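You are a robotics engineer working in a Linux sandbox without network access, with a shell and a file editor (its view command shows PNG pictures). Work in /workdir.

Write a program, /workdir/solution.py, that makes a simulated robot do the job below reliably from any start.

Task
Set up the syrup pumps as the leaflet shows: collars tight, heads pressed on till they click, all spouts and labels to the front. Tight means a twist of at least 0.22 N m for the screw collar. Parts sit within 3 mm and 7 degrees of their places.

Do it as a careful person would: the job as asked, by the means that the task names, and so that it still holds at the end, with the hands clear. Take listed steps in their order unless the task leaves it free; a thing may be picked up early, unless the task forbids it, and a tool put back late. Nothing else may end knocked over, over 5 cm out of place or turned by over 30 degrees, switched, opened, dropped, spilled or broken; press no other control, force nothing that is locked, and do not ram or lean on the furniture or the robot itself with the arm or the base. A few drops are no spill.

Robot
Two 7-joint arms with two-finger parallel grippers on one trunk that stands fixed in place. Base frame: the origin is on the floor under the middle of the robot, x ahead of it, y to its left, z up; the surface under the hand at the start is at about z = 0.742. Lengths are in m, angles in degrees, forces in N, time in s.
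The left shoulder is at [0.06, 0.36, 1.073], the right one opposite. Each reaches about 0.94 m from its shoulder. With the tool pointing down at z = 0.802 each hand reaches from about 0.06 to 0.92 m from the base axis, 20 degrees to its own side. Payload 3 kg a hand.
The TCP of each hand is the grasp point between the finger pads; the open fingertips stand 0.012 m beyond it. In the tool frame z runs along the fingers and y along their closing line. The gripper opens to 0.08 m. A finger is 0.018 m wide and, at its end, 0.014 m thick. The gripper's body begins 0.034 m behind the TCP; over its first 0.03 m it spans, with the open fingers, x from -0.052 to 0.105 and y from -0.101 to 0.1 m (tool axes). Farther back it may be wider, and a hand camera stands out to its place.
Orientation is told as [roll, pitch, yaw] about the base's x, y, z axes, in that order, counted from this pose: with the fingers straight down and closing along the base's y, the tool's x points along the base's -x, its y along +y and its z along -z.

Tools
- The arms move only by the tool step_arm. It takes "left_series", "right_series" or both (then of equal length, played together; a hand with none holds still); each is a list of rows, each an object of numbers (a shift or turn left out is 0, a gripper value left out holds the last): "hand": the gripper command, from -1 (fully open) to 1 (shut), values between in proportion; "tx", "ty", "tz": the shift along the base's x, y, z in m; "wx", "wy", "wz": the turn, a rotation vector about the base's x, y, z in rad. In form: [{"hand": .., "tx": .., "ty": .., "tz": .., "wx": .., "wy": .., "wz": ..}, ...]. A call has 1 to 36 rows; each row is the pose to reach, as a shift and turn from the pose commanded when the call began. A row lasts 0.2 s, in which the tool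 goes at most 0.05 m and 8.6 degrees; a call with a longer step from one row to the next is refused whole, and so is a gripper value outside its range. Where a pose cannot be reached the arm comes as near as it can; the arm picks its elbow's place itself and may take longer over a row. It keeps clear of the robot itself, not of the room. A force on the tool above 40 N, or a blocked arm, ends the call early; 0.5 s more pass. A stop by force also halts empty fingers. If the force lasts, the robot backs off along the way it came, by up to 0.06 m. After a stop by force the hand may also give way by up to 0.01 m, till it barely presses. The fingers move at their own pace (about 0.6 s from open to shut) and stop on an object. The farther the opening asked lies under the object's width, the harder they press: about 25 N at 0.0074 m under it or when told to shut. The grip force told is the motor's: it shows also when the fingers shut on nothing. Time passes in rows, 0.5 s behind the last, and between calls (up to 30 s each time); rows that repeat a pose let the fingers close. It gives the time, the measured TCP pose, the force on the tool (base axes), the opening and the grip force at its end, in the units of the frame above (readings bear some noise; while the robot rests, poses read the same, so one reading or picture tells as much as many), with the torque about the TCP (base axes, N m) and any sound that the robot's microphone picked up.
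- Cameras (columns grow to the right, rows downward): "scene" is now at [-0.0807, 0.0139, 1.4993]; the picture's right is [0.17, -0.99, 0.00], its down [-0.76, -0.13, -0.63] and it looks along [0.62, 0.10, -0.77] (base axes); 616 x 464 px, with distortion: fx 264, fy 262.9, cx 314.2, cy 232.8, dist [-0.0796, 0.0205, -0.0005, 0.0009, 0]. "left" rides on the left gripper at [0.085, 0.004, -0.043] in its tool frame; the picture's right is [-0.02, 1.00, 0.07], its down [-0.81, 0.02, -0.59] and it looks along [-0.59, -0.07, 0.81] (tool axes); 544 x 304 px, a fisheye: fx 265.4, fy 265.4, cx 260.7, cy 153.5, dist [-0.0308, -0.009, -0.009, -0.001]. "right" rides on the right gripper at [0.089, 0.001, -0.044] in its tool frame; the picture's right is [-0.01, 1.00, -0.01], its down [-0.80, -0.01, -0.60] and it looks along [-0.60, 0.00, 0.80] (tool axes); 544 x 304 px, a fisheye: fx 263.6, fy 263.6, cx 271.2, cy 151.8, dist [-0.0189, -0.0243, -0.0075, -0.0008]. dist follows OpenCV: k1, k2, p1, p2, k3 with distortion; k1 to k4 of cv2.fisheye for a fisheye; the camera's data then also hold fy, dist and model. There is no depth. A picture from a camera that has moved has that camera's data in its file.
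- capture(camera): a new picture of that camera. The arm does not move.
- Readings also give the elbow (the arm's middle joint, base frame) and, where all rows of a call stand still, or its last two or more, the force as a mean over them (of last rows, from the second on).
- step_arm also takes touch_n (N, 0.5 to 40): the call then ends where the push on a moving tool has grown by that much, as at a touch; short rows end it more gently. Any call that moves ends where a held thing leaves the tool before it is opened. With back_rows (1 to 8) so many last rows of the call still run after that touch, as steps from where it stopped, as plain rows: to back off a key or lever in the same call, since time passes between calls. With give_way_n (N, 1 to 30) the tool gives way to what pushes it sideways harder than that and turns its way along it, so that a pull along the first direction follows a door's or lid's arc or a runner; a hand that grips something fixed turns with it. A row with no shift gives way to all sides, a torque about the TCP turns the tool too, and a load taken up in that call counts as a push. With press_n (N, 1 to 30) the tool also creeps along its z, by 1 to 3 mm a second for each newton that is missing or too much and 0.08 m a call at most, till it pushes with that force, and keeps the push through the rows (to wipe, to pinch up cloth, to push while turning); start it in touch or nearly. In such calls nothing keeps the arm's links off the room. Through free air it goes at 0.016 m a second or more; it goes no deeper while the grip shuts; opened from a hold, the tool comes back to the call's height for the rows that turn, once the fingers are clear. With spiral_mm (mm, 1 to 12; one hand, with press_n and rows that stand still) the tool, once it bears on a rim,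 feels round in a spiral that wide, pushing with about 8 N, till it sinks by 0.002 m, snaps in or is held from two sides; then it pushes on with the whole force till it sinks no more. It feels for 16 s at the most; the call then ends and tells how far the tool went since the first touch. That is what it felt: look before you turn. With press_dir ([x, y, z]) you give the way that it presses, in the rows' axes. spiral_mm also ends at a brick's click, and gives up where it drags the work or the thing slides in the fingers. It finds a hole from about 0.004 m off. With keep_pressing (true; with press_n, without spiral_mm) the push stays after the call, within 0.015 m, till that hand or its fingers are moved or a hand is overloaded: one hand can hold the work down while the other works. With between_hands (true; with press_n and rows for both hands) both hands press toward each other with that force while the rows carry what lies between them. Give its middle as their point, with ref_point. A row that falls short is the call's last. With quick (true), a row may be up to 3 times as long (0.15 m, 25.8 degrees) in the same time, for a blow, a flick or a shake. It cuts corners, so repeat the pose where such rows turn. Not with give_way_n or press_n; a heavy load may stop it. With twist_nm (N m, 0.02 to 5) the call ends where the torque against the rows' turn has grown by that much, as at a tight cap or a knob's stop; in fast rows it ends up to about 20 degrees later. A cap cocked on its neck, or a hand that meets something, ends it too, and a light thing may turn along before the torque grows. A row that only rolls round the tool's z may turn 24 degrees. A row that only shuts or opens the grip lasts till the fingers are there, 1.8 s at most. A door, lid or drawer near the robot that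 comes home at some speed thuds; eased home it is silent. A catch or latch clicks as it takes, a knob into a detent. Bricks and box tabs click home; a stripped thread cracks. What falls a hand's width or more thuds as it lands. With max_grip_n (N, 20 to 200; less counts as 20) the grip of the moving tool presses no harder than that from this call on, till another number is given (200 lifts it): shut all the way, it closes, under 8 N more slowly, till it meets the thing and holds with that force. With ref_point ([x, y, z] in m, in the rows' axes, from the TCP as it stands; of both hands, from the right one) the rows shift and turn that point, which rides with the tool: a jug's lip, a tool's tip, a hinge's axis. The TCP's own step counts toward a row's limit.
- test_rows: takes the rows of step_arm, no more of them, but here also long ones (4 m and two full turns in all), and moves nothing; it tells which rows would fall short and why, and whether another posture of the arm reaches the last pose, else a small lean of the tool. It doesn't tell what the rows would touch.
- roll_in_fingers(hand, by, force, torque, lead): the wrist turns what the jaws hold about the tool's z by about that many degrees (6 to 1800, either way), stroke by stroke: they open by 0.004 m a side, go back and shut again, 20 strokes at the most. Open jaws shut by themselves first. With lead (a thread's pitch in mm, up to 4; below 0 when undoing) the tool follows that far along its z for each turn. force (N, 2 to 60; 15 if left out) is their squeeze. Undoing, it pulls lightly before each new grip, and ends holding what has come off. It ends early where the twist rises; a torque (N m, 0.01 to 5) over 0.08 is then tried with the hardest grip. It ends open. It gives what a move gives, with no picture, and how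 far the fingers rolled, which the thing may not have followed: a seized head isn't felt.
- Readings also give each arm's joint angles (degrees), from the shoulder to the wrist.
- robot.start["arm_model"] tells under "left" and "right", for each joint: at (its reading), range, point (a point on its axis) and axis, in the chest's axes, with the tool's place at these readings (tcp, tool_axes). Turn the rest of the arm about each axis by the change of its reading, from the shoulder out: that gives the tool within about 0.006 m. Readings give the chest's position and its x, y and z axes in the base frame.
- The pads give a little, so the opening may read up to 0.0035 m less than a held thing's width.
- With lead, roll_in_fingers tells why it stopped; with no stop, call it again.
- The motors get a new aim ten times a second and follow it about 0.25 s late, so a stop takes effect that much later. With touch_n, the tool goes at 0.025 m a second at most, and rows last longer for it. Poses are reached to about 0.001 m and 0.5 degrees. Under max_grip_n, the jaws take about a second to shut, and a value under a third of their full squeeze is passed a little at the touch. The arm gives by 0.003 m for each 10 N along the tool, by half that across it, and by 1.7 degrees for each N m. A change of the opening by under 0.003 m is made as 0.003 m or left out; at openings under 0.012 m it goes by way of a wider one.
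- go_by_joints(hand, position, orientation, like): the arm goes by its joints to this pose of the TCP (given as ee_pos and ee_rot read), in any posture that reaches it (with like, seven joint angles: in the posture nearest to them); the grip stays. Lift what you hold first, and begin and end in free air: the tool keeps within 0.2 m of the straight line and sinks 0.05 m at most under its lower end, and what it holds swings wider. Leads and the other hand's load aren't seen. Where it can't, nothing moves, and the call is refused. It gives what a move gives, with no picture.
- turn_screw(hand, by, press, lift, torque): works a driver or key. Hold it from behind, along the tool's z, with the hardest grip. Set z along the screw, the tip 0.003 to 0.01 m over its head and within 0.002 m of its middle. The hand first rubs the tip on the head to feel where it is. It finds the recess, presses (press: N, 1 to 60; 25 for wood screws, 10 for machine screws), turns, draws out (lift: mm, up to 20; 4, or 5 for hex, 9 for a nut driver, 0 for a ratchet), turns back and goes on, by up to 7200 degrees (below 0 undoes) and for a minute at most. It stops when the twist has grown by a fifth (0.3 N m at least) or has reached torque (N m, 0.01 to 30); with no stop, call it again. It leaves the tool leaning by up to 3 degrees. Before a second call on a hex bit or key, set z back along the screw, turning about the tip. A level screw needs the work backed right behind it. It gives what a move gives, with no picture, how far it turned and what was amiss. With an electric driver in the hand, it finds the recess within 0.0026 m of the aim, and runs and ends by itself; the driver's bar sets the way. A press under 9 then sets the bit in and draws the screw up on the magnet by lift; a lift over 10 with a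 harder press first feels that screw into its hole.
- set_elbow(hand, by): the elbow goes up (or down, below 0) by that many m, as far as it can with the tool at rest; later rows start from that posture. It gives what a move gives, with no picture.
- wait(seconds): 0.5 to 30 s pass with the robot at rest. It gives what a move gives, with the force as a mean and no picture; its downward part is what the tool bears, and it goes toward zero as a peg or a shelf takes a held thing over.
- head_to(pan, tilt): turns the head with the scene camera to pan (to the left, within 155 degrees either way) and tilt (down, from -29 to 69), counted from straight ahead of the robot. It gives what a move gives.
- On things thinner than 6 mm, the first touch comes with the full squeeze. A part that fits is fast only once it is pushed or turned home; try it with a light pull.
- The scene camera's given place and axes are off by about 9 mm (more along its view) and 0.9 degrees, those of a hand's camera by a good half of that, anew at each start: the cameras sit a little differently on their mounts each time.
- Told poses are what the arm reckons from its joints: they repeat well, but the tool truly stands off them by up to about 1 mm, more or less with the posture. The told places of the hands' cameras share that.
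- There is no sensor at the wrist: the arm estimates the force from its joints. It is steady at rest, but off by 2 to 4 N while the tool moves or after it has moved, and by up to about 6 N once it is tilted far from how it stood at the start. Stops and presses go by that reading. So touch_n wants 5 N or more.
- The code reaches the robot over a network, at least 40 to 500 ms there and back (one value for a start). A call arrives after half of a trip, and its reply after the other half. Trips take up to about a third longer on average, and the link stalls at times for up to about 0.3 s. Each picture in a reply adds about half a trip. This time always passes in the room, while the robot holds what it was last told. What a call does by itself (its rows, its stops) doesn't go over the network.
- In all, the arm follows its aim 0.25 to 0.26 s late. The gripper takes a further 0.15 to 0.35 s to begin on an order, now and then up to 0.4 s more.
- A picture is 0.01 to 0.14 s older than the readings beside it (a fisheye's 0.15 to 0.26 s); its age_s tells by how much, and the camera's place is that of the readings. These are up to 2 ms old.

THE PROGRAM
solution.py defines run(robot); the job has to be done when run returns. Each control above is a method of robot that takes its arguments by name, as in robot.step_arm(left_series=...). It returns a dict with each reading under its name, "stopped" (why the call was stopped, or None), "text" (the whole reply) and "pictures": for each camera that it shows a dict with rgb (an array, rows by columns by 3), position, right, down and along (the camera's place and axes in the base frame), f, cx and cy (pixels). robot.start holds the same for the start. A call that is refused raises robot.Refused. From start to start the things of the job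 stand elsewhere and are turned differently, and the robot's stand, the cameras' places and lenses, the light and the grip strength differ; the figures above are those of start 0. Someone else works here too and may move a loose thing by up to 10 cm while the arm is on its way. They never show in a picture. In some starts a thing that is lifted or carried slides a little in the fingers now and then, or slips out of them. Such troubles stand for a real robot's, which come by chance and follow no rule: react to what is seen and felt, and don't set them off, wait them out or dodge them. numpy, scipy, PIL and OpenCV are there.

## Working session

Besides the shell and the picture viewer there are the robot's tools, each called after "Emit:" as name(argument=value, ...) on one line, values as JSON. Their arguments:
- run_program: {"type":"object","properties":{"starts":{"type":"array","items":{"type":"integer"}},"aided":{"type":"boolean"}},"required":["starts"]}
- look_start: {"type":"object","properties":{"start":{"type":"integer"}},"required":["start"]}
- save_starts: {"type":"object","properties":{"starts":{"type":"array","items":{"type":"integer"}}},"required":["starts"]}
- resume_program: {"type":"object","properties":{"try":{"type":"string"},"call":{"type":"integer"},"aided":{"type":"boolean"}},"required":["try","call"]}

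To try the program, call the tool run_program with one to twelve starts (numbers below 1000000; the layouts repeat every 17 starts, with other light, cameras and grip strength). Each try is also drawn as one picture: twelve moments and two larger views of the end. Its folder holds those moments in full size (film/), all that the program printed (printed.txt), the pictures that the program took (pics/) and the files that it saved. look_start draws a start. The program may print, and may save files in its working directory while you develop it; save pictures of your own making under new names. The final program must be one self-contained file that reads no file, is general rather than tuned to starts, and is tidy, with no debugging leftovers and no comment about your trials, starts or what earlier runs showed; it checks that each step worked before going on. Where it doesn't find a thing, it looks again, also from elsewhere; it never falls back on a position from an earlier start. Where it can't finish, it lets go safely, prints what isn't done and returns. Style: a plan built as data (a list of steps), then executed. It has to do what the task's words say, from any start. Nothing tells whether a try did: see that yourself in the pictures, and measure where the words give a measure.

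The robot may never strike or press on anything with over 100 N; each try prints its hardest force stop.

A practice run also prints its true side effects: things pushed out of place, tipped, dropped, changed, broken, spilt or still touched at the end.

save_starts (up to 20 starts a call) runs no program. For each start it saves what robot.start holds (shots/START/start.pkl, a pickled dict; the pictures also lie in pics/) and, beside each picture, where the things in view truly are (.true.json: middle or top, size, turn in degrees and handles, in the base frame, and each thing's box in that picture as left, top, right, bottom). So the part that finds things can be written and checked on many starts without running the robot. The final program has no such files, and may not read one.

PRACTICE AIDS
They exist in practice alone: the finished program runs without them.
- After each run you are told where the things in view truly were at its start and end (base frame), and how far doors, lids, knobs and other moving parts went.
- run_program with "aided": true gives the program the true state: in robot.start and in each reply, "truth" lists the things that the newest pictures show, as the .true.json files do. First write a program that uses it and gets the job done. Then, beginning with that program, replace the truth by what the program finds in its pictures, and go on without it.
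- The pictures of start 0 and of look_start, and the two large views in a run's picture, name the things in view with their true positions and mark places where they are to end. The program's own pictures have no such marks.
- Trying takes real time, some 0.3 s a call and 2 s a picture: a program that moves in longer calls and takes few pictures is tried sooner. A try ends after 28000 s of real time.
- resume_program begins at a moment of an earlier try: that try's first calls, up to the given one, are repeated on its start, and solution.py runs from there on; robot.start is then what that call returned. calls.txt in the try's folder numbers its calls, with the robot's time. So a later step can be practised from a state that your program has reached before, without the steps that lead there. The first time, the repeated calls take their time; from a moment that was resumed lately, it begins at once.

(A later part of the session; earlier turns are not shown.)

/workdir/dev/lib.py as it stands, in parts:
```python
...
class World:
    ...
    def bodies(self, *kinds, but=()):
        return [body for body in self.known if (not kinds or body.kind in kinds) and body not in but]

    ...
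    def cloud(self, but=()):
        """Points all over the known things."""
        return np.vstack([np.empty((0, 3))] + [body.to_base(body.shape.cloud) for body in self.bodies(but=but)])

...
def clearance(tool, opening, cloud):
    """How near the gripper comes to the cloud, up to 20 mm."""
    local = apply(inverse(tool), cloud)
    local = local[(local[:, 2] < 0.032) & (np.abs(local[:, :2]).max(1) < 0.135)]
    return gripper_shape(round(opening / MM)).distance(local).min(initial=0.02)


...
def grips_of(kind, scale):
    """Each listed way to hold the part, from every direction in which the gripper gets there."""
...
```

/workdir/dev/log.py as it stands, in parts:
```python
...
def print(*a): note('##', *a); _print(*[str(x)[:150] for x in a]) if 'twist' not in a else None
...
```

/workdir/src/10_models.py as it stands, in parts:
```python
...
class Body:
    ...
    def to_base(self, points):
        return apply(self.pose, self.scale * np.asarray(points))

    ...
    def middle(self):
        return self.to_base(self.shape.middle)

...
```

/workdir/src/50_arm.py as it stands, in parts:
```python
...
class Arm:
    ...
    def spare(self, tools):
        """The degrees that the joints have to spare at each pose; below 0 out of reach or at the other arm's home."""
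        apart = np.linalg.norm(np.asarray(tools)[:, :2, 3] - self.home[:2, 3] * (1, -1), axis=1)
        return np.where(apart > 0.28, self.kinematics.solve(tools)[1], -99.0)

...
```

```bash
                                      return_index=True, return_inverse=True)
        tools, openings, lifts = tools[firsts], openings[firsts], lifts[firsts]
        costs = np.full((len(self.arms), len(tools)), np.inf)
        for cost, arm in zip(costs, self.arms):
            inward = -arm.outward * tools[:, 1, 2]
            tried = np.flatnonzero((tools[:, 2, 2] < 0.1) & (inward > (0.45 if aloft else -0.8)))
            lifted = tools[tried] + lifts[tried, None, None] * (shift(Z) - pose())
            spare = np.min([arm.spare(poses) for poses in (tools[tried], lifted, tools[tried] @ shift(-0.06 * Z))], 0)
            cost[tried] = np.where(spare > 4, 1.5 * rises(spare, 30, 4), np.inf)
        for i in np.flatnonzero(np.isfinite(costs).any(0)):
            above_table = gripper_cloud(tools[i], openings[i])[:, 2].min() > table + 0.5 * MM
            room = clearance(tools[i], openings[i], cloud) if above_table else 0.0
            lean = 0.0 if aloft else angle_between(tools[i, :3, 2], -Z)
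            costs[:, i] += 2 * rises(room, 10 * MM, 0) ** 2 + lean / 12 if room > LEAST_ROOM else np.inf
        return costs[:, copies.ravel()].reshape(len(self.arms), len(places), len(grips))

    def seating_costs(self, part, goals, grips):
        """As costs, for the poses at which the part is let go."""
        costs = np.empty((len(self.arms), len(goals), len(grips)))
        for drop in {grip.drop for grip in grips}:
            same = [i for i, grip in enumerate(grips) if grip.drop == drop]
            costs[..., same] = self.costs(part, [shift(drop * Z) @ goal for goal in goals], [grips[i] for i in same])
        return costs

    def legs(self, part, goals):
        """The legs that bring the part to one of the goals."""
        grips = grips_of(part.kind, part.scale)
        own = np.array([grip.cost for grip in grips])
        taking = self.costs(part, [part.pose], grips) + own
        seating = self.seating_costs(part, goals, grips)
        direct = taking + seating
        if np.isfinite(direct).any():
            arm, goal, grip = np.unravel_index(direct.argmin(), direct.shape)
            return [Leg(self.arms[arm], grips[grip], goals[goal])]
        raise Trouble(f"no grip brings the {part.kind} to its place")

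    def opening_for(self, part, tool, width):
        """The opening that leaves the fingers most room, both toward the part and toward other things."""
        cloud = self.world.cloud(but=[part])
        openings = [min(width + 2 * gap, FULL_OPENING) for gap in (LEAST_GAP, 5 * MM, 7 * MM, 9 * MM)]
        return max(openings, key=lambda opening: min((opening - width) / 2, clearance(tool, opening, cloud)))
E
cat > src/60_rig.py <<'E'


# ---------------------------------------------------------------------------------------------- moving and looking

# The things to find, with how many there are of each, in the order in which they are best told apart.
INVENTORY = (("bottle", 3), ("stand", 1), ("holder", 1), ("board", 1), ("trough", 1), ("plate", 3), ("stem", 3),
             ("collar", 3), ("head", 3))

# Views as (how far to the arm's own side the target lies, distance, yaw, lean): of the table, and round the rack.
OVERVIEWS = ((0.08, 0.44, 20, 15), (0.33, 0.42, 0, 5))
RACK_VIEWS = ((0, 0.29, -30, 12), (0, 0.25, 75, 22), (0, 0.31, 155, 18), (0.29, 0.40, 165, 18), (0.29, 0.36, 80, 28))
TABLE_MIDDLE = (0.57, 0.07, NOMINAL_TABLE)


class Rig:
    """Both arms: moves them over the things, one at a time, and looks with their cameras."""

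    def __init__(self, robot):
        self.link = Link(robot)
        self.world = World()
        self.arms = [Arm(self.link, side) for side in SIDES]
        self.planner = Planner(self.world, self.arms)

    def park(self, but=None):
        for arm in self.arms:
            if arm is not but and gap_between(arm.pose, arm.home)[0] > 0.02:
                self.travel(arm, arm.home, alone=False)

    def travel(self, arm, target, opening=None, alone=True):
        """Goes up, across over everything on the way, and down to the target."""
        if alone:
            self.park(but=arm)
        rows = np.array([arm.pose, *arm.route(target, TRAVEL_SPEED)])
        points = gripper_cloud(rows)
        if arm.load is not None:
            load = [arm.load.at(row @ inverse(arm.grip.tool)).to_base(arm.load.shape.cloud[::5]) for row in rows]
            points = np.concatenate([points, load], axis=1)
        heights = rows[:, 2, 3] + np.maximum(-self.world.headroom(points, but=[arm.load]).min(1), 0)
        apart = np.abs(np.arange(len(rows)) - np.arange(len(rows))[:, None])
        rows[:, 2, 3] = (heights - 0.025 * apart).max(1)
        arm.move(rows[0])
        arm.drive(rows[1:], opening)
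        if rows[-1, 2, 3] > heights[-1] + 0.01:
            arm.move(shift((heights[-1] - target[2, 3]) * Z) @ target, TRAVEL_SPEED / 2)
        if arm.pose[2, 3] > target[2, 3] + 2 * MM:
            arm.creep(target)

    def tour(self, centre, stops):
        """Pictures by both hands from the stops round the centre pose, drawn in where they are out of reach."""
        views = []
        for arm, (aside, distance, yaw, lean) in itertools.product(self.arms, stops):
            target = apply(centre, (0, arm.outward * aside, 0.01))
            tool = arm.viewpoint(target, distance, -arm.outward * yaw, lean)
            tools = [shift(unit((arm.shoulder - target) * (1, 1, 0)) * back) @ tool for back in np.arange(0, 0.3, 0.02)]
            free = self.world.headroom(gripper_cloud(tools)).min(1) > -0.03
            for index in np.flatnonzero(free & (arm.spare(tools) > 8))[:1]:
                self.travel(arm, tools[index], FULL_OPENING)
                views.append(arm.picture())
        return views

    def look(self, points, earlier=(), but=(), facing=None):
        """A close, clear picture of the points from another side than the earlier ones, or of a face with this normal."""
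        middle, others = points.mean(0), self.world.bodies(but=but)
        nearest = max(0.17, 2.3 * np.linalg.norm(points - middle, axis=1).max())
        sample = points[::len(points) // 16 + 1]
        options = []
        for arm in self.arms:
            tools = np.array([[arm.viewpoint(middle, nearest + more, yaw, lean) for more in np.arange(0, 0.25, 0.025)]
                              for yaw in range(0, 360, 20) for lean in (-16, 0, 16)])
            free = self.world.headroom(gripper_cloud(tools)[..., ::4, :]).min(-1) > 0
            free[free] = arm.spare(tools[free]) > 12
            for tool in (row[usable.argmax()] for row, usable in zip(tools, free) if usable.any()):
                eye = (tool @ arm.camera)[:3, 3]
                seen = np.mean(np.min([body.entry(eye, sample) for body in others], axis=0) > 0.98)
                news = min([rises(angle_between(eye - middle, view.eye - middle), 0, 55) for view in earlier] + [1])
                square = 1.0 if facing is None else unit(eye - middle) @ facing - 0.3
                effort = gap_between(arm.pose, tool)[0] + gap_between(arm.pose, tool)[1] / 1000
                options.append(((seen + 0.02) * news * square / np.linalg.norm(eye - middle) / (1 + effort), arm, tool))
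        if not options:
            raise Trouble("no hand gets a view of the place")
        _, arm, tool = max(options, key=lambda option: option[0])
        self.travel(arm, tool, FULL_OPENING)
        return arm.picture()

    def looks(self, points, count, but=()):
        views = []
        for _ in range(count):
            views.append(self.look(points, views, but))
        return views

    def find_rack(self):
        """Finds the rack and the leaflet from high up; returns the pictures."""
        world, views = self.world, []
        for aside in ((0, 0, 0), (0.08, 0.06, 0), (-0.08, -0.06, 0)):
            views += self.tour(shift(np.add(TABLE_MIDDLE, aside)), OVERVIEWS)
            learn_table_tint(views, world.table)
            world.find_table(views)
            trials = [trial.at(trial.pose @ turn(Z, spin)) for trial in world.candidates("rack", views, 4)
                      for spin in (0, 180)]
            merits = [np.mean(sorted(fit(trial.at(trial.pose), [view], [], FREE_SLACK, (20, 14, 10, 8, 6, 4, 3, 3))
                                     for view in views)[-2:]) for trial in trials]
            if trials and max(merits) > 0.28:
                world.known = [trials[np.argmax(merits)]]
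                calibrate(world, views, world.known, (20, 14, 10, 7, 5))
                world.known += world.find_leaflet(views)
                return views
        raise Trouble("the rack is not in sight")

    def touch_rack(self):
        """Finds the table's height by touching the floor of the rack's tray with the fingertips."""
        world, rack = self.world, self.world.bodies("rack")[0]
        spots = [rack.at(rack.pose @ shift(np.array([TRAY_X, y, FLOOR]) * MM * rack.scale)).pose for y in (-40, 0, 40)]
        tools = [shift(FINGERTIP * MM * Z) @ spot @ turn(Z, yaw) @ DOWN for spot in spots for yaw in (0, 180)]
        options = [(min(spare / 30, 1) + 50 * clearance(shift(-5 * MM * Z) @ tool, 0, world.cloud(but=[rack])), arm, tool)
                   for arm in self.arms for spare, tool in zip(arm.spare(tools), tools)]
        _, arm, tool = max(options, key=lambda option: option[0])
        self.travel(arm, shift(15 * MM * Z) @ tool, opening=0)
        if not arm.feel(shift(-15 * MM * Z) @ tool):
            raise Trouble("the rack's floor was not felt")
        world.resize(1, arm.pose[2, 3] - tool[2, 3])
        world.table_slack = 0.001 * MM
        arm.move(shift(30 * MM * Z) @ tool)

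    def take_stock(self, views, inventory=INVENTORY):
        """Finds the things of the inventory, looking again from other places while a part is missing."""
        world, rack = self.world, self.world.bodies("rack")[0]
        for aside in ((0, 0, 0), (-0.1, 0, 0), (0.1, 0, 0)):
            if any(aside):
                views = views + self.tour(rack.pose @ shift(aside), RACK_VIEWS[2:] + OVERVIEWS)
            missing = [kind for kind, count in inventory if not world.gather(kind, count, views) and kind in GRIPS]
            if not missing:
                break
        for kind in PRINTS:
            if len(world.bodies(kind)) == 3:
                world.tell_flavours(world.bodies(kind), views)

    def survey(self):
        """Finds everything on the table and calibrates the cameras on the way."""
        world = self.world
        views = self.find_rack()
        racks = world.bodies("rack")
        views += self.tour(racks[0].pose, RACK_VIEWS)
        calibrate(world, views, racks, (12, 8, 6, 4, 3))
        for arm in self.arms:
            arm.mount.known = True
        calibrate(world, views, racks, (3, 3, 2, 2))
        for kind, count in INVENTORY[:2]:
            world.gather(kind, count, views)
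        self.touch_rack()
        calibrate(world, views, racks, (8, 6, 4, 3, 3, 2, 2, 2))
        world.known = racks + (world.find_leaflet(views) or world.bodies("leaflet"))
        self.take_stock(views)

    def read_order(self):
        """The flavours from left to right as the leaflet shows them."""
        world, rack, views = self.world, self.world.bodies("rack")[0], []
        for _ in range(5):
            leaflets = world.bodies("leaflet")
            if leaflets:
                panel = leaflet_panel(leaflets[0], 5, 7).reshape(-1, 3)
                views.append(self.look(panel, views, leaflets, apply(pose(leaflets[0].pose[:3, :3]), (-0.88, 0, 0.48))))
                order = read_leaflet(leaflets[0], views[-1])
                if order:
                    return order
            views.append(self.look(rack.to_base(box((200, 330), (0, 400), (0, 150)) * MM), views, leaflets, -X))
            world.known = world.bodies(but=leaflets)
            world.known += world.find_leaflet(views) or leaflets
        raise Trouble("the leaflet can't be read")

    def locate(self, part):
        """Measures the part where it was last seen; if it isn't there, searches in ever wider rounds."""
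        world = self.world
        for radius in (0.13, 0.25, 0.6, None):
            views = self.looks(world.open_points(part), 2, but=[part])
            if world.confirm(part, views):
                return views
            if radius is None:
                raise Trouble(f"the {part.kind} is not to be found")
            spot = np.array([*part.middle[:2], world.table])
            if radius < 0.2:
                views += self.looks(spot + lathe((radius, 0.02), (radius / 2, 0.02), sides=8), 4, but=[part])
            else:
                views += self.tour(world.bodies("rack")[0].pose @ shift((0.1 - radius / 3) * X), RACK_VIEWS + OVERVIEWS)
            region = np.clip([spot[:2] - radius, spot[:2] + radius], *WORK_AREA)
            trials = world.stock_places(part.kind, views, [part]) + world.candidates(part.kind, views, 12, region, [part])
            for found in world.best_of(trials, views, but=[part]):
                part.pose = found.pose

    def find_print(self, part, views):
        """Turns the model's front to the part's label or lettering, looking at face after face till that is clear."""
        for face in self.world.faces(part) * 2:
            if self.world.face_front(part, views):
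                return
            views = views + [self.look(face.to_base(print_patches(part)[0]), views[2:], [part], -face.pose[:3, 0])]
        raise Trouble(f"the print on the {part.kind} is not to be seen")
E
cat > src/70_handling.py <<'E'


# ---------------------------------------------------------------------------------------------- handling

@dataclass(frozen=True)
class Seat:
    """How a kind of part sits on the thing under it. Lengths are in mm."""
    base: str
    x: float
    z: float
    spins: tuple        # turns about the vertical that leave it right
    rim: float          # how far above the seat it can first meet something
    leeway: float       # up to this height above the seat it has gone in


ANY_SPIN = tuple(range(0, 360, 30))
SEATS = {
    "trough": Seat("rack", TRAY_X, FLOOR, (0, 180), 8, 2.5),
    "plate": Seat("rack", SLOT_X, FLOOR, (0,), 14, 4),
    "bottle": Seat("rack", POCKET_X, FLOOR, (0,), 33, 4),
    "stem": Seat("bottle", 0, 11, ANY_SPIN, 109, 4),
    "collar": Seat("stem", 0, 103, ANY_SPIN, 60, 4),
    "head": Seat("stem", 0, 144, (0,), 17, 8.5),
}
STEM_TOP, THREAD_PITCH, THREAD_TRAVEL = 155.0, 3.0, 7.0
PLACE_TOLERANCE, ANGLE_TOLERANCE, TIGHT = 3 * MM, 7.0, 0.22

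# Offsets (mm) at which a part is tried in turn when it bears on a rim.
HOPS = [(0, 0), (0, 0)] + [(radius * np.cos(angle), radius * np.sin(angle)) for radius, count in ((1.3, 6), (2.5, 10))
                           for angle in np.arange(count) * 2 * np.pi / count]
IN_HAND_SLACK = np.array([3 * MM, 0.3 * MM, 3 * MM, 0.03, 0.15, 0.05])
BASE_SLACK = np.array([1 * MM, 1 * MM, 0.01 * MM, 1e-4, 1e-4, 0.005])


class Hands:
    """Takes parts, seats them, screws and presses."""

    def __init__(self, rig):
        self.rig, self.world, self.planner = rig, rig.world, rig.planner

    def seat_pose(self, kind, base, bay):
        """Where the part belongs: upright on its base, and turned like the rack."""
        seat, rack = SEATS[kind], self.world.bodies("rack")[0]
        y = BAYS[bay] if base.kind == "rack" else 0.0
        point = base.to_base(np.array([seat.x, y, seat.z]) * MM)
        if base.kind == "stem":
            point[:2] = base.to_base(SEATS["head"].z * MM * Z)[:2]
        return pose(rack.pose[:3, :3], point)

    def sits(self, part, goal):
        """Whether the part is in its seat."""
        seat, offset = SEATS[part.kind], part.pose[:3, 3] - goal[:3, 3]
        if seat.spins == ANY_SPIN:
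            offset = part.to_base(part.shape.high * Z) - part.at(goal).to_base(part.shape.high * Z)
            angle = angle_between(part.pose[:3, 2], Z)
        else:
            angle = min(gap_between(part.pose, goal @ turn(Z, spin))[1] for spin in seat.spins)
        return (np.linalg.norm(offset[:2]) < PLACE_TOLERANCE and -10 * MM < offset[2] < seat.leeway * MM
                and angle < ANGLE_TOLERANCE)

    @staticmethod
    def standoff(part, tool):
        """The shift back along the tool that brings the fingertips clear of the part."""
        local = apply(inverse(tool), part.to_base(part.shape.cloud))
        return shift((local[np.abs(local[:, 0]) < 0.03, 2].min(initial=0.0) - (FINGERTIP + 12) * MM) * Z)

    def track(self, part, views):
        """Fits the part to the newest pictures; it must not have gone from its place."""
        seen = part.at(part.pose)
        others = self.world.bodies(but=[part])
        merit = fit(seen, views, others, LEVEL_SLACK, (16, 12, 8, 6, 4, 3, 3))
        if merit < CONFIRMED or gap_between(seen.pose, part.pose)[0] > 5 * MM:
            raise Trouble(f"the {part.kind} is no longer where it was")
        part.pose = seen.pose

    def take(self, part, arm, grip):
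        """Takes the part, with a look from just above it and another one before the fingers shut."""
        back = self.standoff(part, part.pose @ grip.tool)
        opening = self.planner.opening_for(part, part.pose @ grip.tool, grip.width)
        self.rig.travel(arm, part.pose @ grip.tool @ back, opening)
        self.track(part, [arm.picture()])
        arm.move(part.pose @ grip.tool @ back)
        arm.creep(part.pose @ grip.tool)
        self.track(part, [arm.picture()])
        arm.set_opening(0)
        if abs(arm.opening - grip.width) > 4.5 * MM:
            raise Trouble(f"the fingers did not close on the {part.kind}")
        held = inverse(arm.pose) @ part.pose
        held[1, 3] = inverse(grip.tool)[1, 3]
        arm.load, arm.grip = part, replace(grip, tool=inverse(held))

    def measure_load(self, arm, view):
        """Finds how the load lies in the fingers, where it may have slid or swung."""
        part, tool = arm.load, arm.pose
        lever = np.eye(6)
        lever[:3, 3:] = np.cross(part.pose[:3, 3] - tool[:3, 3], np.eye(3))
        spread = lever @ np.kron(np.eye(2), tool[:3, :3]) * IN_HAND_SLACK
        others, seen = self.world.bodies(but=[part]), part.at(part.pose)
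        merit = fit(seen, [view], others, spread @ spread.T, (16, 12, 8, 6, 4, 3, 3))
        if merit < CONFIRMED:
            raise Trouble(f"the {part.kind} is not to be seen in the fingers")
        part.pose = seen.pose
        arm.grip = replace(arm.grip, tool=inverse(part.pose) @ tool)

    def lower(self, arm, base, goal_on):
        """Lowers the load into its seat; goal_on gives the seat's pose from the base as the camera shows it."""
        part, seat = arm.load, SEATS[arm.load.kind]
        height = seat.rim * MM * part.scale + 12 * MM
        self.rig.travel(arm, shift(height * Z) @ goal_on(base) @ arm.grip.tool)
        for hop in HOPS:
            view, seen = arm.picture(), base.at(base.pose)
            self.measure_load(arm, view)
            fit(seen, [view], self.world.bodies(but=[base]), BASE_SLACK, (6, 4, 3, 3))
            goal = shift(np.array([*hop, 0]) * MM) @ goal_on(seen)
            arm.move(shift(height * Z) @ goal @ arm.grip.tool)
            arm.feel(shift((arm.grip.drop or -2 * MM) * Z) @ goal @ arm.grip.tool)
            height = part.pose[2, 3] - goal[2, 3]
            if height < seat.leeway * MM + arm.grip.drop:
                return
            height += 5 * MM
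            arm.move(shift(6 * MM * Z) @ arm.pose)
        raise Trouble(f"the {part.kind} does not go into its seat")

    def let_go(self, arm):
        """Opens the fingers and draws them back from the load."""
        part, arm.load = arm.load, None
        arm.set_opening(self.planner.opening_for(part, arm.pose, max(arm.opening, arm.grip.width)))
        arm.move(arm.pose @ self.standoff(part, arm.pose))
        part.pose = shift(-arm.grip.drop * Z) @ part.pose

    def push(self, arm):
        """Presses straight down; returns whether something clicked."""
        reply = arm.follow([arm.pose] * 10, press_n=28, press_dir=[0, 0, -1])
        return any(sound in str(reply.get("heard")) for sound in ("snap", "click"))

    def bring(self, part, base, bay):
        """Brings the part to its seat, or to where it can be taken in a better grip."""
        goal = self.seat_pose(part.kind, base, bay)
        legs = self.planner.legs(part, [goal @ turn(Z, spin) for spin in SEATS[part.kind].spins])
        arm, spin = legs[0].arm, inverse(goal) @ legs[0].place
        self.take(part, arm, legs[0].grip)
        self.lower(arm, base, lambda seen: self.seat_pose(part.kind, seen, bay) @ spin)
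        part.clicked = part.kind == "head" and self.push(arm)
        self.let_go(arm)

    def stand_over(self, part, point, width):
        """Puts the open fingers of the handiest arm round the point on the part, straight from above."""
        tools = [shift(point) @ turn(Z, yaw) @ DOWN for yaw in range(0, 360, 15)]
        arm = max(self.rig.arms, key=lambda arm: np.median(arm.spare(tools)))
        tool = tools[np.argmin(np.abs(arm.kinematics.solve(tools)[0][:, 6] - np.radians(-45)))]
        self.rig.travel(arm, tool, width)
        return arm

    def tighten(self, collar, stem):
        """Runs the collar down its thread, then turns it on slowly and measures the twist."""
        lowest = stem.to_base(STEM_TOP * MM * Z)[2] - (PALM - 2) * MM
        point = np.array([*collar.pose[:2, 3], lowest + THREAD_PITCH * MM / 2])
        arm = self.stand_over(collar, point, 0.056)
        for _ in range(12):
            reply = self.rig.link.call("roll_in_fingers", hand=arm.side, by=180, force=15, torque=0.4, lead=THREAD_PITCH)
            if reply["stopped"]:
                break
            arm.move(pose(arm.pose[:3, :3], point))
        collar.pose = shift((self.seat_pose("collar", stem, 0)[2, 3] - THREAD_TRAVEL * MM * collar.scale - collar.pose[2, 3]) * Z) @ collar.pose
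        tools = [shift((*point[:2], lowest)) @ turn(Z, yaw) @ DOWN for yaw in range(0, 360, 15)]
        tool = tools[np.argmin(np.abs(arm.kinematics.solve(tools)[0][:, 6] - np.radians(-45)))]
        for _ in range(8):
            arm.move(tool)
            slack = arm.mean_torque()
            arm.set_opening(0)
            arm.follow([tool @ turn(Z, angle) for angle in range(2, 20, 2)])
            twist = arm.mean_torque() - slack
            print("twist", round(twist, 2), round(slack, 2), arm.opening)
            arm.set_opening(0.056)
            if twist > TIGHT + 0.1:
                arm.move(shift(0.05 * Z) @ arm.pose)
                return
        raise Trouble("the collar does not come tight")
E
cat > src/80_plan.py <<'E'


# ---------------------------------------------------------------------------------------------- the plan

ATTEMPTS = 7


@dataclass(frozen=True)
class Step:
    action: str         # the Job method that does it
    kind: str
    bay: int = 1        # counted from the left
    flavour: str = None

    def __str__(self):
        return f"{self.action} the {self.flavour + ' ' if self.flavour else ''}{self.kind} (bay {self.bay + 1})"


def make_plan(order):
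    """The leaflet's steps, for the flavours in this order from left to right."""
    plan = [Step("seat", "trough")]
    plan += [Step("seat", kind, bay, flavour) for kind in ("plate", "bottle") for bay, flavour in enumerate(order)]
    plan += [Step("seat", "stem", bay) for bay in range(3)]
    plan += [Step(action, "collar", bay) for bay in range(3) for action in ("seat", "tighten")]
    plan += [Step(action, "head", bay) for bay in range(3) for action in ("seat", "press")]
    return plan


class Job:
    """Carries out the steps of a plan, each with its check and its retries."""

    def __init__(self, rig):
        self.rig, self.world, self.hands = rig, rig.world, Hands(rig)
        self.chosen = {}

    def part(self, kind, bay, flavour=None):
        """The part that is meant for this bay; of parts that are alike, the one nearest to the robot goes first."""
        if kind == "rack":
            return self.world.bodies("rack")[0]
        if (kind, bay) not in self.chosen:
            free = [body for body in self.world.bodies(kind, but=self.chosen.values()) if body.flavour == flavour]
            if not free:
                raise Trouble(f"no {kind} was found for bay {bay + 1}")
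            self.chosen[kind, bay] = min(free, key=lambda body: body.middle[0])
        return self.chosen[kind, bay]

    def seat(self, step):
        part, base = self.part(step.kind, step.bay, step.flavour), self.part(SEATS[step.kind].base, step.bay)
        views = self.rig.locate(part)
        if part.kind in PRINTS:
            self.rig.find_print(part, views)
        if self.hands.sits(part, self.hands.seat_pose(part.kind, base, step.bay)):
            return True
        self.hands.bring(part, base, step.bay)
        return False

    def tighten(self, step):
        self.hands.tighten(self.part("collar", step.bay), self.part("stem", step.bay))
        return True

    def press(self, step):
        return self.part("head", step.bay).clicked

    def recover(self):
        for arm in self.rig.arms:
            if arm.load is not None:
                self.hands.let_go(arm)
            else:
                arm.set_opening(min(arm.opening + 8 * MM, FULL_OPENING))

    def carry_out(self, step):
        """Whether the step got done."""
        for _ in range(ATTEMPTS):
            try:
                if getattr(self, step.action)(step):
                    return True
            except Trouble as trouble:
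                print(f"{step}: {trouble}")
                self.recover()
        return False

    def execute(self, plan):
        """Does the steps in their order and returns those that are not done."""
        for index, step in enumerate(plan):
            if not self.carry_out(step):
                return plan[index:]
        return []


def run(robot):
    rig = Rig(robot)
    rig.survey()
    left = Job(rig).execute(make_plan(rig.read_order()))
    rig.park()
    print("Not done: " + "; ".join(map(str, left)) if left else "All steps are done.")
E
python3 - <<'E'
p='/workdir/src/40_world.py'; s=open(p).read()
a=s.index('    def face_front(self'); b=s.index('FOUND = 0.1')
s=s[:a]+'''    def open_points(self, body):
        """Points on the body that no other thing encloses."""
        points = body.to_base(body.shape.cloud[::len(body.shape.cloud) // 60])
        free = np.min([other.distance(points) for other in self.bodies(but=[body])], axis=0) > 0
        return points[free] if free.sum() > 3 else points

    def confirm(self, body, views):
        """Fits the body to the views if they show it at about its place; returns whether they do."""
        seen = body.at(body.pose)
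        if settle(seen, views, self.bodies(but=[body])) < CONFIRMED:
            return False
        body.pose = seen.pose
        return True

    @staticmethod
    def faces(body):
        """The body turned to each of its faces that may bear the print."""
        return [body.at(body.pose @ turn(Z, angle)) for angle in range(0, 360, 360 // PRINTS[body.kind][3])]

    def face_front(self, body, views):
        """Turns the model's front to the printed face; returns whether the views tell which that is."""
        paleness, faces, scores = PRINTS[body.kind][4], self.faces(body), []
        for face in faces:
            total, weight = 0.5 * 0.2, 0.2
            for view, points in itertools.product(views, [face.to_base(print_patches(body))]):
                sight = view.eye - points[0].mean(0)
                seen = view.unhidden(points.reshape(-1, 3), self.bodies(but=[body]), 0.5 * MM).reshape(2, -1)
                clarity = (-unit(sight) @ face.pose[:3, 0] - 0.35) / np.linalg.norm(sight)
                if clarity > 0 and seen.mean(1).min() > 0.5:
                    logs = colour_logs(view.sample(view.image, view.project(points)[0])) - view.mount.table_tint
                    vivid = np.average(np.linalg.norm(logs[..., :2] - 0.1, axis=-1), 1, seen)
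                    total, weight = total + clarity * rises(1 - vivid[0] / vivid[1], 0, paleness), weight + clarity
            scores.append(total / weight)
        body.pose = faces[np.argmax(scores)].pose
        body.scores = np.round(sorted(scores), 2)
        return np.diff(sorted(scores))[-1] > 0.3


def print_patches(body):
    """Points of the model on its print, and on a plain patch of the same face."""
    printed, plain, half = PRINTS[body.kind][:3]
    return np.stack([np.stack(np.meshgrid(body.shape.low[0] / MM, np.linspace(-half, half, 18),
                                          np.linspace(*heights, 6)), -1).reshape(-1, 3) * MM
                     for heights in (printed, plain)])


'''+s[b:].replace('FOUND = 0.1','FOUND, CONFIRMED = 0.1, 0.25')
s=s.replace('"bottle": ((52, 80), (25, 42), 17, 4, 0.6), "plate": ((16, 24), (30, 34), 17, 2, 0.3)','"bottle": ((52, 80), (36, 44), 17, 4, 0.5), "plate": ((17, 24), (30, 34), 17, 2, 0.2)')
open(p,'w').write(s)
E
cat > dev/log.py <<'E'


# ---- development logging
import pickle, time, traceback
np.set_printoptions(suppress=True, precision=4, linewidth=200)
LOG = []; TRUTH = {}; _out = open('log.txt', 'w'); _print = print; SNAPS = []
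def note(*a): _print(f'[{len(LOG)}]', *a, file=_out, flush=True)
def print(*a): note('##', *a); _print(*[str(x)[:150] for x in a]) if 'twist' not in a else None
def _err(b):
    c = [t for t in TRUTH.get('t') or [] if t['name'].endswith(b.kind) and (not b.flavour or b.flavour in t['name'])]
    if not c: return ''
    t = min(c, key=lambda t: np.linalg.norm(b.middle - t['centre'])); per = {'trough': 180, 'stem': 1e-9, 'collar': 1e-9}.get(b.kind, 360)
    return 'err %.1f %.1f %.1f yaw %.0f tilt %.0f/%.0f' % (*(b.middle - t['centre']) * 1e3, (heading(-b.pose[:3, 1]) - t['yaw'] + per / 2) % per - per / 2, angle_between(b.pose[:3, 2], Z), t['tilt'])
def _wrap(owner, name, after=None, before=None):
    old = globals()[name] if owner is None else getattr(owner, name)
    def new(*a, **k):
        if before: before(*a, **k)
        r = old(*a, **k)
        if after: after(r, *a, **k)
        return r
    globals().__setitem__(name, new) if owner is None else setattr(owner, name, new)
def _called(r, s, name, **k):
    d = dict(r)
    if d.get('pictures'): d['pictures'] = {c: {**p, 'rgb': cv2.imencode('.png', np.asarray(p['rgb'], np.uint8))[1]} for c, p in d['pictures'].items()}
    d.pop('arm_model', None); d['text'] = '\n'.join(l for l in d['text'].split('\n') if not l.startswith(('left', 'right', 'chest', 'head pan', 't:', 'truth')))
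    LOG.append((name, k, d))
    if name == 'capture': TRUTH['t'] = r.get('truth')
    h = k.get('hand') or ('left' if 'left_series' in k else 'right')
    if d['text'].strip() and name not in ('capture', 'wait'): note('   ', name, h, np.array(r[h + '_ee_pos']), 'F', r[h + '_wrist_force'], d['text'].replace('\n', ' | ')[:110])
_wrap(Link, 'call', _called)
_wrap(Arm, 'picture', lambda v, a: setattr(v, 'call', len(LOG)))
M = []; _wrap(None, 'fit', lambda r, *a, **k: M.append(round(r, 2)))
def _snap(tag, w, part, views): SNAPS.append((len(LOG), tag, [(b.kind, b.flavour, b.pose, b.scale) for b in w.known], w.known.index(part) if part in w.known else None, [v.call for v in views]))
def _soft(owner, name, text, views):
    old = getattr(owner, name)
    def new(s, *a):
        part = a[0].load if isinstance(a[0], Arm) else a[0]; p0 = part.pose; _snap(name, getattr(s, 'world', s), part, views(*a)); M.clear(); r = None
        try:
            r = old(s, *a); return r
        finally: note('  ', name, r if r is not None else '', text(part), 'moved %.1f %.1f' % (gap_between(p0, part.pose)[0] * 1e3, gap_between(p0, part.pose)[1]), _err(part))
    setattr(owner, name, new)
_m = lambda p: ' '.join(map(str, M[:4])) + (f' max {max(M)}' if len(M) > 4 else '')
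_soft(World, 'confirm', _m, lambda b, v: v); _soft(Hands, 'track', _m, lambda b, v: v); _soft(Hands, 'measure_load', _m, lambda a, v: [v]); _soft(World, 'face_front', lambda p: getattr(p, 'scores', ''), lambda b, v: v)
_wrap(Planner, 'legs', lambda r, s, p, *a, **k: note('   legs', [(l.arm.side, round(l.grip.width * 1e3), l.grip.cost, 'lean', round(angle_between((l.place @ l.grip.tool)[:3, 2], -Z)), l.place[:3, 3].round(3).tolist()) for l in r], 'from', p.middle.round(3)))
_wrap(Job, 'carry_out', before=lambda s, step: note('STEP', step, 't', round(s.rig.link.readings['t']), 'cpu', round(time.process_time())))
RIGS = []; _wrap(Rig, '__init__', lambda r, s, robot: RIGS.append(s))
def _surveyed(r, s):
    w = s.world; T = {}
    for n, k, d in LOG:
        for t in d.get('truth') or []: T[t['name'], tuple(np.round(t['centre'], 2))] = t
    TRUTH['t'] = list(T.values()); note('table', round(w.table, 4), [t['foot_top_z'][0] for t in T.values() if 'bottle' in t['name']][:1], 'scale', round(w.scale, 3)); _snap('survey', w, None, [])
    for b in w.known: note('  ', b.flavour or '', b.kind, b.middle.round(3), _err(b))
_wrap(Rig, 'survey', _surveyed)
_run = run
def run(robot):
    try: _run(robot)
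    except Exception: print(traceback.format_exc()[-140:]); note(traceback.format_exc())
    finally:
        r = RIGS[0]; note('END cpu', round(time.process_time()))
        pickle.dump({'start': dict(robot.start), 'log': LOG, 'snaps': SNAPS, 'world': (r.world.table, r.world.scale, r.world.outline), 'mounts': {a.side: (a.mount.error, a.mount.table_tint) for a in r.arms}}, open('log.pkl', 'wb'))
E
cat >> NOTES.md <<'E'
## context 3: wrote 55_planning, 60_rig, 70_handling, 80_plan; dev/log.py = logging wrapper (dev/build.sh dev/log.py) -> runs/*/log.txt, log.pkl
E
dev/build.sh dev/log.py; cat > tmp/tp.py <<'E'
import sys; sys.path.insert(0,'dev')
from tools import *
class Fake:
    Refused=KeyError
    def __init__(s): s.start=pickle.load(open('shots/0/start.pkl','rb'))
for n in map(int,sys.argv[1:]):
    W,V,T=load_cal(n); W.known=load_found(n); rig=Rig(Fake()); rig.world=W; rig.planner.world=W; job=Job(rig); o=[]; t0=time.time()
    for b in W.bodies('plate','bottle'):
        t=[t for t in truth_bodies(T) if t.kind==b.kind and t.flavour==b.flavour]
        if t: b.pose=t[0].pose
    for st in make_plan(FLAVOURS):
        if st.action!='seat': continue
        p=job.part(st.kind,st.bay,st.flavour); g=job.hands.seat_pose(p.kind,job.part(SEATS[p.kind].base,st.bay),st.bay)
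        try:
            L=rig.planner.legs(p,[g@turn(Z,s) for s in SEATS[p.kind].spins]); o.append(p.kind[:2]+':'+'>'.join(f'{l.arm.side[0].upper()}{l.grip.width*1e3:.0f}'+(f'/{angle_between((l.place@l.grip.tool)[:3,2],-Z):.0f}').replace('/0','') for l in L))
        except Trouble: o.append(p.kind[:2]+':XXX'+str(np.isfinite(rig.planner.costs(p,[p.pose],grips_of(p.kind,p.scale))).sum((1,2))))
        p.pose=g@shift(-7*MM*Z*(p.kind=='collar'))
    print(n%17,*o,round(time.time()-t0),flush=True)
E
dev/par.sh tmp/tp.py 34 35 36 20 21 22 23 24 25 26 27 28 29 30 31
```

```text
0 tr:R52 pl:R51 pl:R51/15 pl:L51/15 bo:L56 bo:L56 bo:L56 st:R15 st:R15 st:R15 co:L43 co:R43 co:L43 he:L33 he:L33 he:L7 13
1 tr:L50 pl:L5 pl:L50 pl:R50 bo:L54 bo:L54 bo:L54 st:R14/45 st:R14/30 st:R14/30 co:L42 co:L42 co:L42 he:L32 he:L32 he:XXX[4 0] 10
2 tr:L53 pl:R5 pl:R53 pl:L53 bo:L33/15 bo:L58 bo:L58 st:R15 st:R15 st:R15/15 co:R45 co:R45 co:L45 he:L34 he:L34 he:L34 11
3 tr:L51 pl:R51 pl:R51 pl:R51 bo:L55 bo:L55 bo:L55 st:R14 st:R14 st:R14 co:R43 co:R43 co:L43 he:L32 he:L32 he:L32 11
4 tr:L52 pl:R52 pl:R52 pl:R52 bo:L57 bo:L57 bo:L57 st:R15 st:R15 st:R15 co:R44/30 co:R44/15 co:R44 he:L33 he:L33 he:L33 12
5 tr:L48 pl:L48 pl:R48 pl:R48 bo:L52 bo:L52 bo:L52 st:R13 st:R13 st:R13 co:R40/15 co:R40 co:L40 he:L30 he:L30 he:L30/15 14
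6 tr:L47 pl:R5 pl:R47 pl:R47 bo:L51 bo:L51 bo:L51 st:R13 st:R13 st:R13 co:R40/15 co:L40 co:R40 he:L30/15 he:L30 he:L30 14
7 tr:L47 pl:R47 pl:R47 pl:R47 bo:L51 bo:R51 bo:R51 st:R13 st:R13 st:R13 co:R40 co:R40 co:R40 he:L30 he:L7 he:XXX[4 0] 11
8 tr:L49 pl:R48 pl:R48 pl:R48/15 bo:L53 bo:L53 bo:L53 st:R14 st:R14 st:R14 co:R41 co:L41 co:R41 he:L31 he:L31/15 he:L31 12
9 tr:L50 pl:R50 pl:L50 pl:R50 bo:L54/15 bo:L54 bo:L54 st:R14 st:R14 st:R14 co:R42 co:L42 co:R42 he:XXX[5 0] he:L32 he:L32 12
10 tr:XXX[0 0] pl:L48 pl:L48 pl:XXX[8 9] bo:L52 bo:L52 bo:L52/15 st:L14 st:L14 st:L14 co:L40 co:L40 co:L40 he:L31 he:L31 he:L31 13
11 tr:L50 pl:R5 pl:L50 pl:R50 bo:L54 bo:L54 bo:L54 st:R14/15 st:R14 st:R14 co:R42/15 co:L42 co:R42 he:L32 he:L32 he:L32 10
12 tr:R53 pl:L53 pl:L53 pl:R53 bo:L33/15 bo:L33/15 bo:L57 st:L15 st:R15 st:R15 co:L44 co:L44 co:R44 he:L34 he:L34 he:L34/15 13
13 tr:R47 pl:L46/15 pl:XXX[ 3 14] pl:L46 bo:L29/15 bo:L50 bo:L50 st:R13 st:R13 st:R13 co:L39 co:L39 co:L39 he:L7 he:L30 he:L30 17
14 tr:L49 pl:L49/15 pl:R49 pl:L49 bo:L53 bo:L53 bo:L53 st:R14/30 st:R14/15 st:R14/15 co:L41 co:L41 co:R41 he:L31 he:L31 he:XXX[3 0] 12
```

```bash
cd /workdir && cat > tmp/tp2.py <<'E'
exec(open('tmp/tp.py').read().replace("        p.pose=g@shift","""        if 'XX' in o[-1] or '/' in o[-1] or o[-1][-1]=='7' and p.kind=='head':
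            gs=[x for x in grips_of(p.kind,p.scale) if x.tool[2,2]<-.99 and x.cost<.6][:4]; cl=W.cloud(but=[p]); print('  ',o[-1],p.middle.round(2),g[:2,3].round(2))
            for nm,P in (('pick',p.pose),('seat',g)):
                ts=[P@x.tool for x in gs]; print('     ',nm,[a.spare(ts).round().astype(int).tolist() for a in rig.arms],[(round(min(c)[0]*1e3,1),min(c)[1]) for t,x in zip(ts,gs) for c in [[(float(clearance(t,x.width+.007,b.to_base(b.shape.cloud))),b.kind) for b in W.bodies(but=[p])]]])
        p.pose=g@shift"""))
E
python3 tmp/tp2.py 34 24 26 27 30
```

```text
   pl:R51/15 [ 0.53 -0.26  0.77] [0.6  0.04]
      pick [[-99, -99], [34, 34]] [(-10.0, 'stem'), (-29.8, 'stem')]
      seat [[59, 51], [54, 54]] [(3.8, 'rack'), (3.8, 'rack')]
   pl:L51/15 [ 0.55 -0.18  0.77] [ 0.59 -0.05]
      pick [[45, 45], [42, 42]] [(-2.9, 'stem'), (-29.9, 'stand')]
      seat [[55, 55], [61, 61]] [(3.8, 'rack'), (3.8, 'rack')]
   he:L7 [0.72 0.19 0.76] [ 0.64 -0.06]
      pick [[51, 55], [-99, -99]] [(-30.8, 'bottle'), (-30.8, 'bottle')]
      seat [[56, 56], [71, 66]] [(14.0, 'stem'), (14.0, 'stem')]
0 tr:R52 pl:R51 pl:R51/15 pl:L51/15 bo:L56 bo:L56 bo:L56 st:R15 st:R15 st:R15 co:L43 co:R43 co:L43 he:L33 he:L33 he:L7 14
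   he:L7 [0.79 0.12 0.76] [ 0.7  -0.11]
      pick [[7, 7], [-99, -99]] [(10.7, 'board'), (10.7, 'board')]
      seat [[20, 20], [64, 63]] [(12.8, 'stem'), (12.8, 'stem')]
   he:XXX[4 0] [0.85 0.21 0.75] [ 0.68 -0.18]
      pick [[12, 27], [-99, -99]] [(-0.2, 'board'), (-0.2, 'board')]
      seat [[-99, -99], [69, 58]] [(12.8, 'stem'), (12.8, 'stem')]
7 tr:L47 pl:R47 pl:R47 pl:R47 bo:L51 bo:R51 bo:R51 st:R13 st:R13 st:R13 co:R40 co:R40 co:R40 he:L30 he:L7 he:XXX[4 0] 13
   bo:L54/15 [0.32 0.35 0.79] [0.53 0.15]
      pick [[-99, -99, -99, -99], [-99, -99, -99, -99]] [(20.0, 'board'), (13.4, 'bottle'), (20.0, 'board'), (8.0, 'bottle')]
      seat [[40, -6, 40, 40], [-7, 55, 55, 55]] [(20.0, 'board'), (20.0, 'board'), (20.0, 'board'), (20.0, 'board')]
   he:XXX[5 0] [0.54 0.52 0.75] [0.53 0.15]
      pick [[36, 36], [-99, -99]] [(1.1, 'board'), (11.7, 'board')]
      seat [[40, 40], [60, 60]] [(13.7, 'stem'), (13.7, 'stem')]
9 tr:L50 pl:R50 pl:L50 pl:R50 bo:L54/15 bo:L54 bo:L54 st:R14 st:R14 st:R14 co:R42 co:L42 co:R42 he:XXX[5 0] he:L32 he:L32 14
   tr:XXX[0 0] [0.41 0.19 0.74] [0.47 0.23]
      pick [[24, -13, 16, -4], [-14, 57, -99, -99]] [(-0.3, 'rack'), (-0.3, 'rack'), (-1.8, 'rack'), (-1.8, 'rack')]
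      seat [[29, -3, 22, 6], [-99, -99, -99, -99]] [(2.0, 'rack'), (2.0, 'rack'), (2.0, 'rack'), (2.0, 'rack')]
   pl:XXX[8 9] [0.55 0.   0.76] [0.52 0.16]
      pick [[61, 61], [60, 60]] [(-23.5, 'stand'), (-3.8, 'stem')]
      seat [[38, 38], [49, 49]] [(3.0, 'rack'), (3.0, 'rack')]
   bo:L52/15 [0.33 0.36 0.79] [0.56 0.17]
      pick [[-99, -99, -99, -99], [-99, -99, -99, -99]] [(20.0, 'board'), (20.0, 'board'), (20.0, 'board'), (20.0, 'board')]
      seat [[45, -2, 45, 45], [-7, 49, 49, 49]] [(3.4, 'stem'), (3.4, 'stem'), (4.0, 'bottle'), (4.0, 'bottle')]
10 tr:XXX[0 0] pl:L48 pl:L48 pl:XXX[8 9] bo:L52 bo:L52 bo:L52/15 st:L14 st:L14 st:L14 co:L40 co:L40 co:L40 he:L31 he:L31 he:L31 13
   pl:L46/15 [ 0.56 -0.13  0.75] [0.56 0.15]
      pick [[47, 47], [44, 50]] [(0.1, 'stand'), (3.0, 'plate')]
      seat [[47, 47], [46, 46]] [(2.7, 'rack'), (-14.8, 'bottle')]
   pl:XXX[ 3 14] [ 0.59 -0.27  0.75] [0.56 0.08]
      pick [[-99, -99], [30, 46]] [(-26.0, 'stand'), (3.7, 'plate')]
      seat [[55, 55], [53, 53]] [(2.7, 'rack'), (-13.6, 'bottle')]
   bo:L29/15 [0.36 0.42 0.79] [0.6  0.16]
      pick [[3, -4, 3, 3], [-99, -99, -99, -99]] [(20.0, 'board'), (20.0, 'board'), (20.0, 'board'), (20.0, 'board')]
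      seat [[54, 3, 54, 54], [-9, 43, 43, 43]] [(7.0, 'bottle'), (7.0, 'bottle'), (16.5, 'bottle'), (12.5, 'bottle')]
   he:L7 [0.57 0.27 0.76] [0.6  0.16]
      pick [[48, 23], [-99, -99]] [(-19.7, 'bottle'), (-19.7, 'bottle')]
      seat [[53, 53], [43, 43]] [(12.5, 'stem'), (12.5, 'stem')]
13 tr:R47 pl:L46/15 pl:XXX[ 3 14] pl:L46 bo:L29/15 bo:L50 bo:L50 st:R13 st:R13 st:R13 co:L39 co:L39 co:L39 he:L7 he:L30 he:L30 16
```

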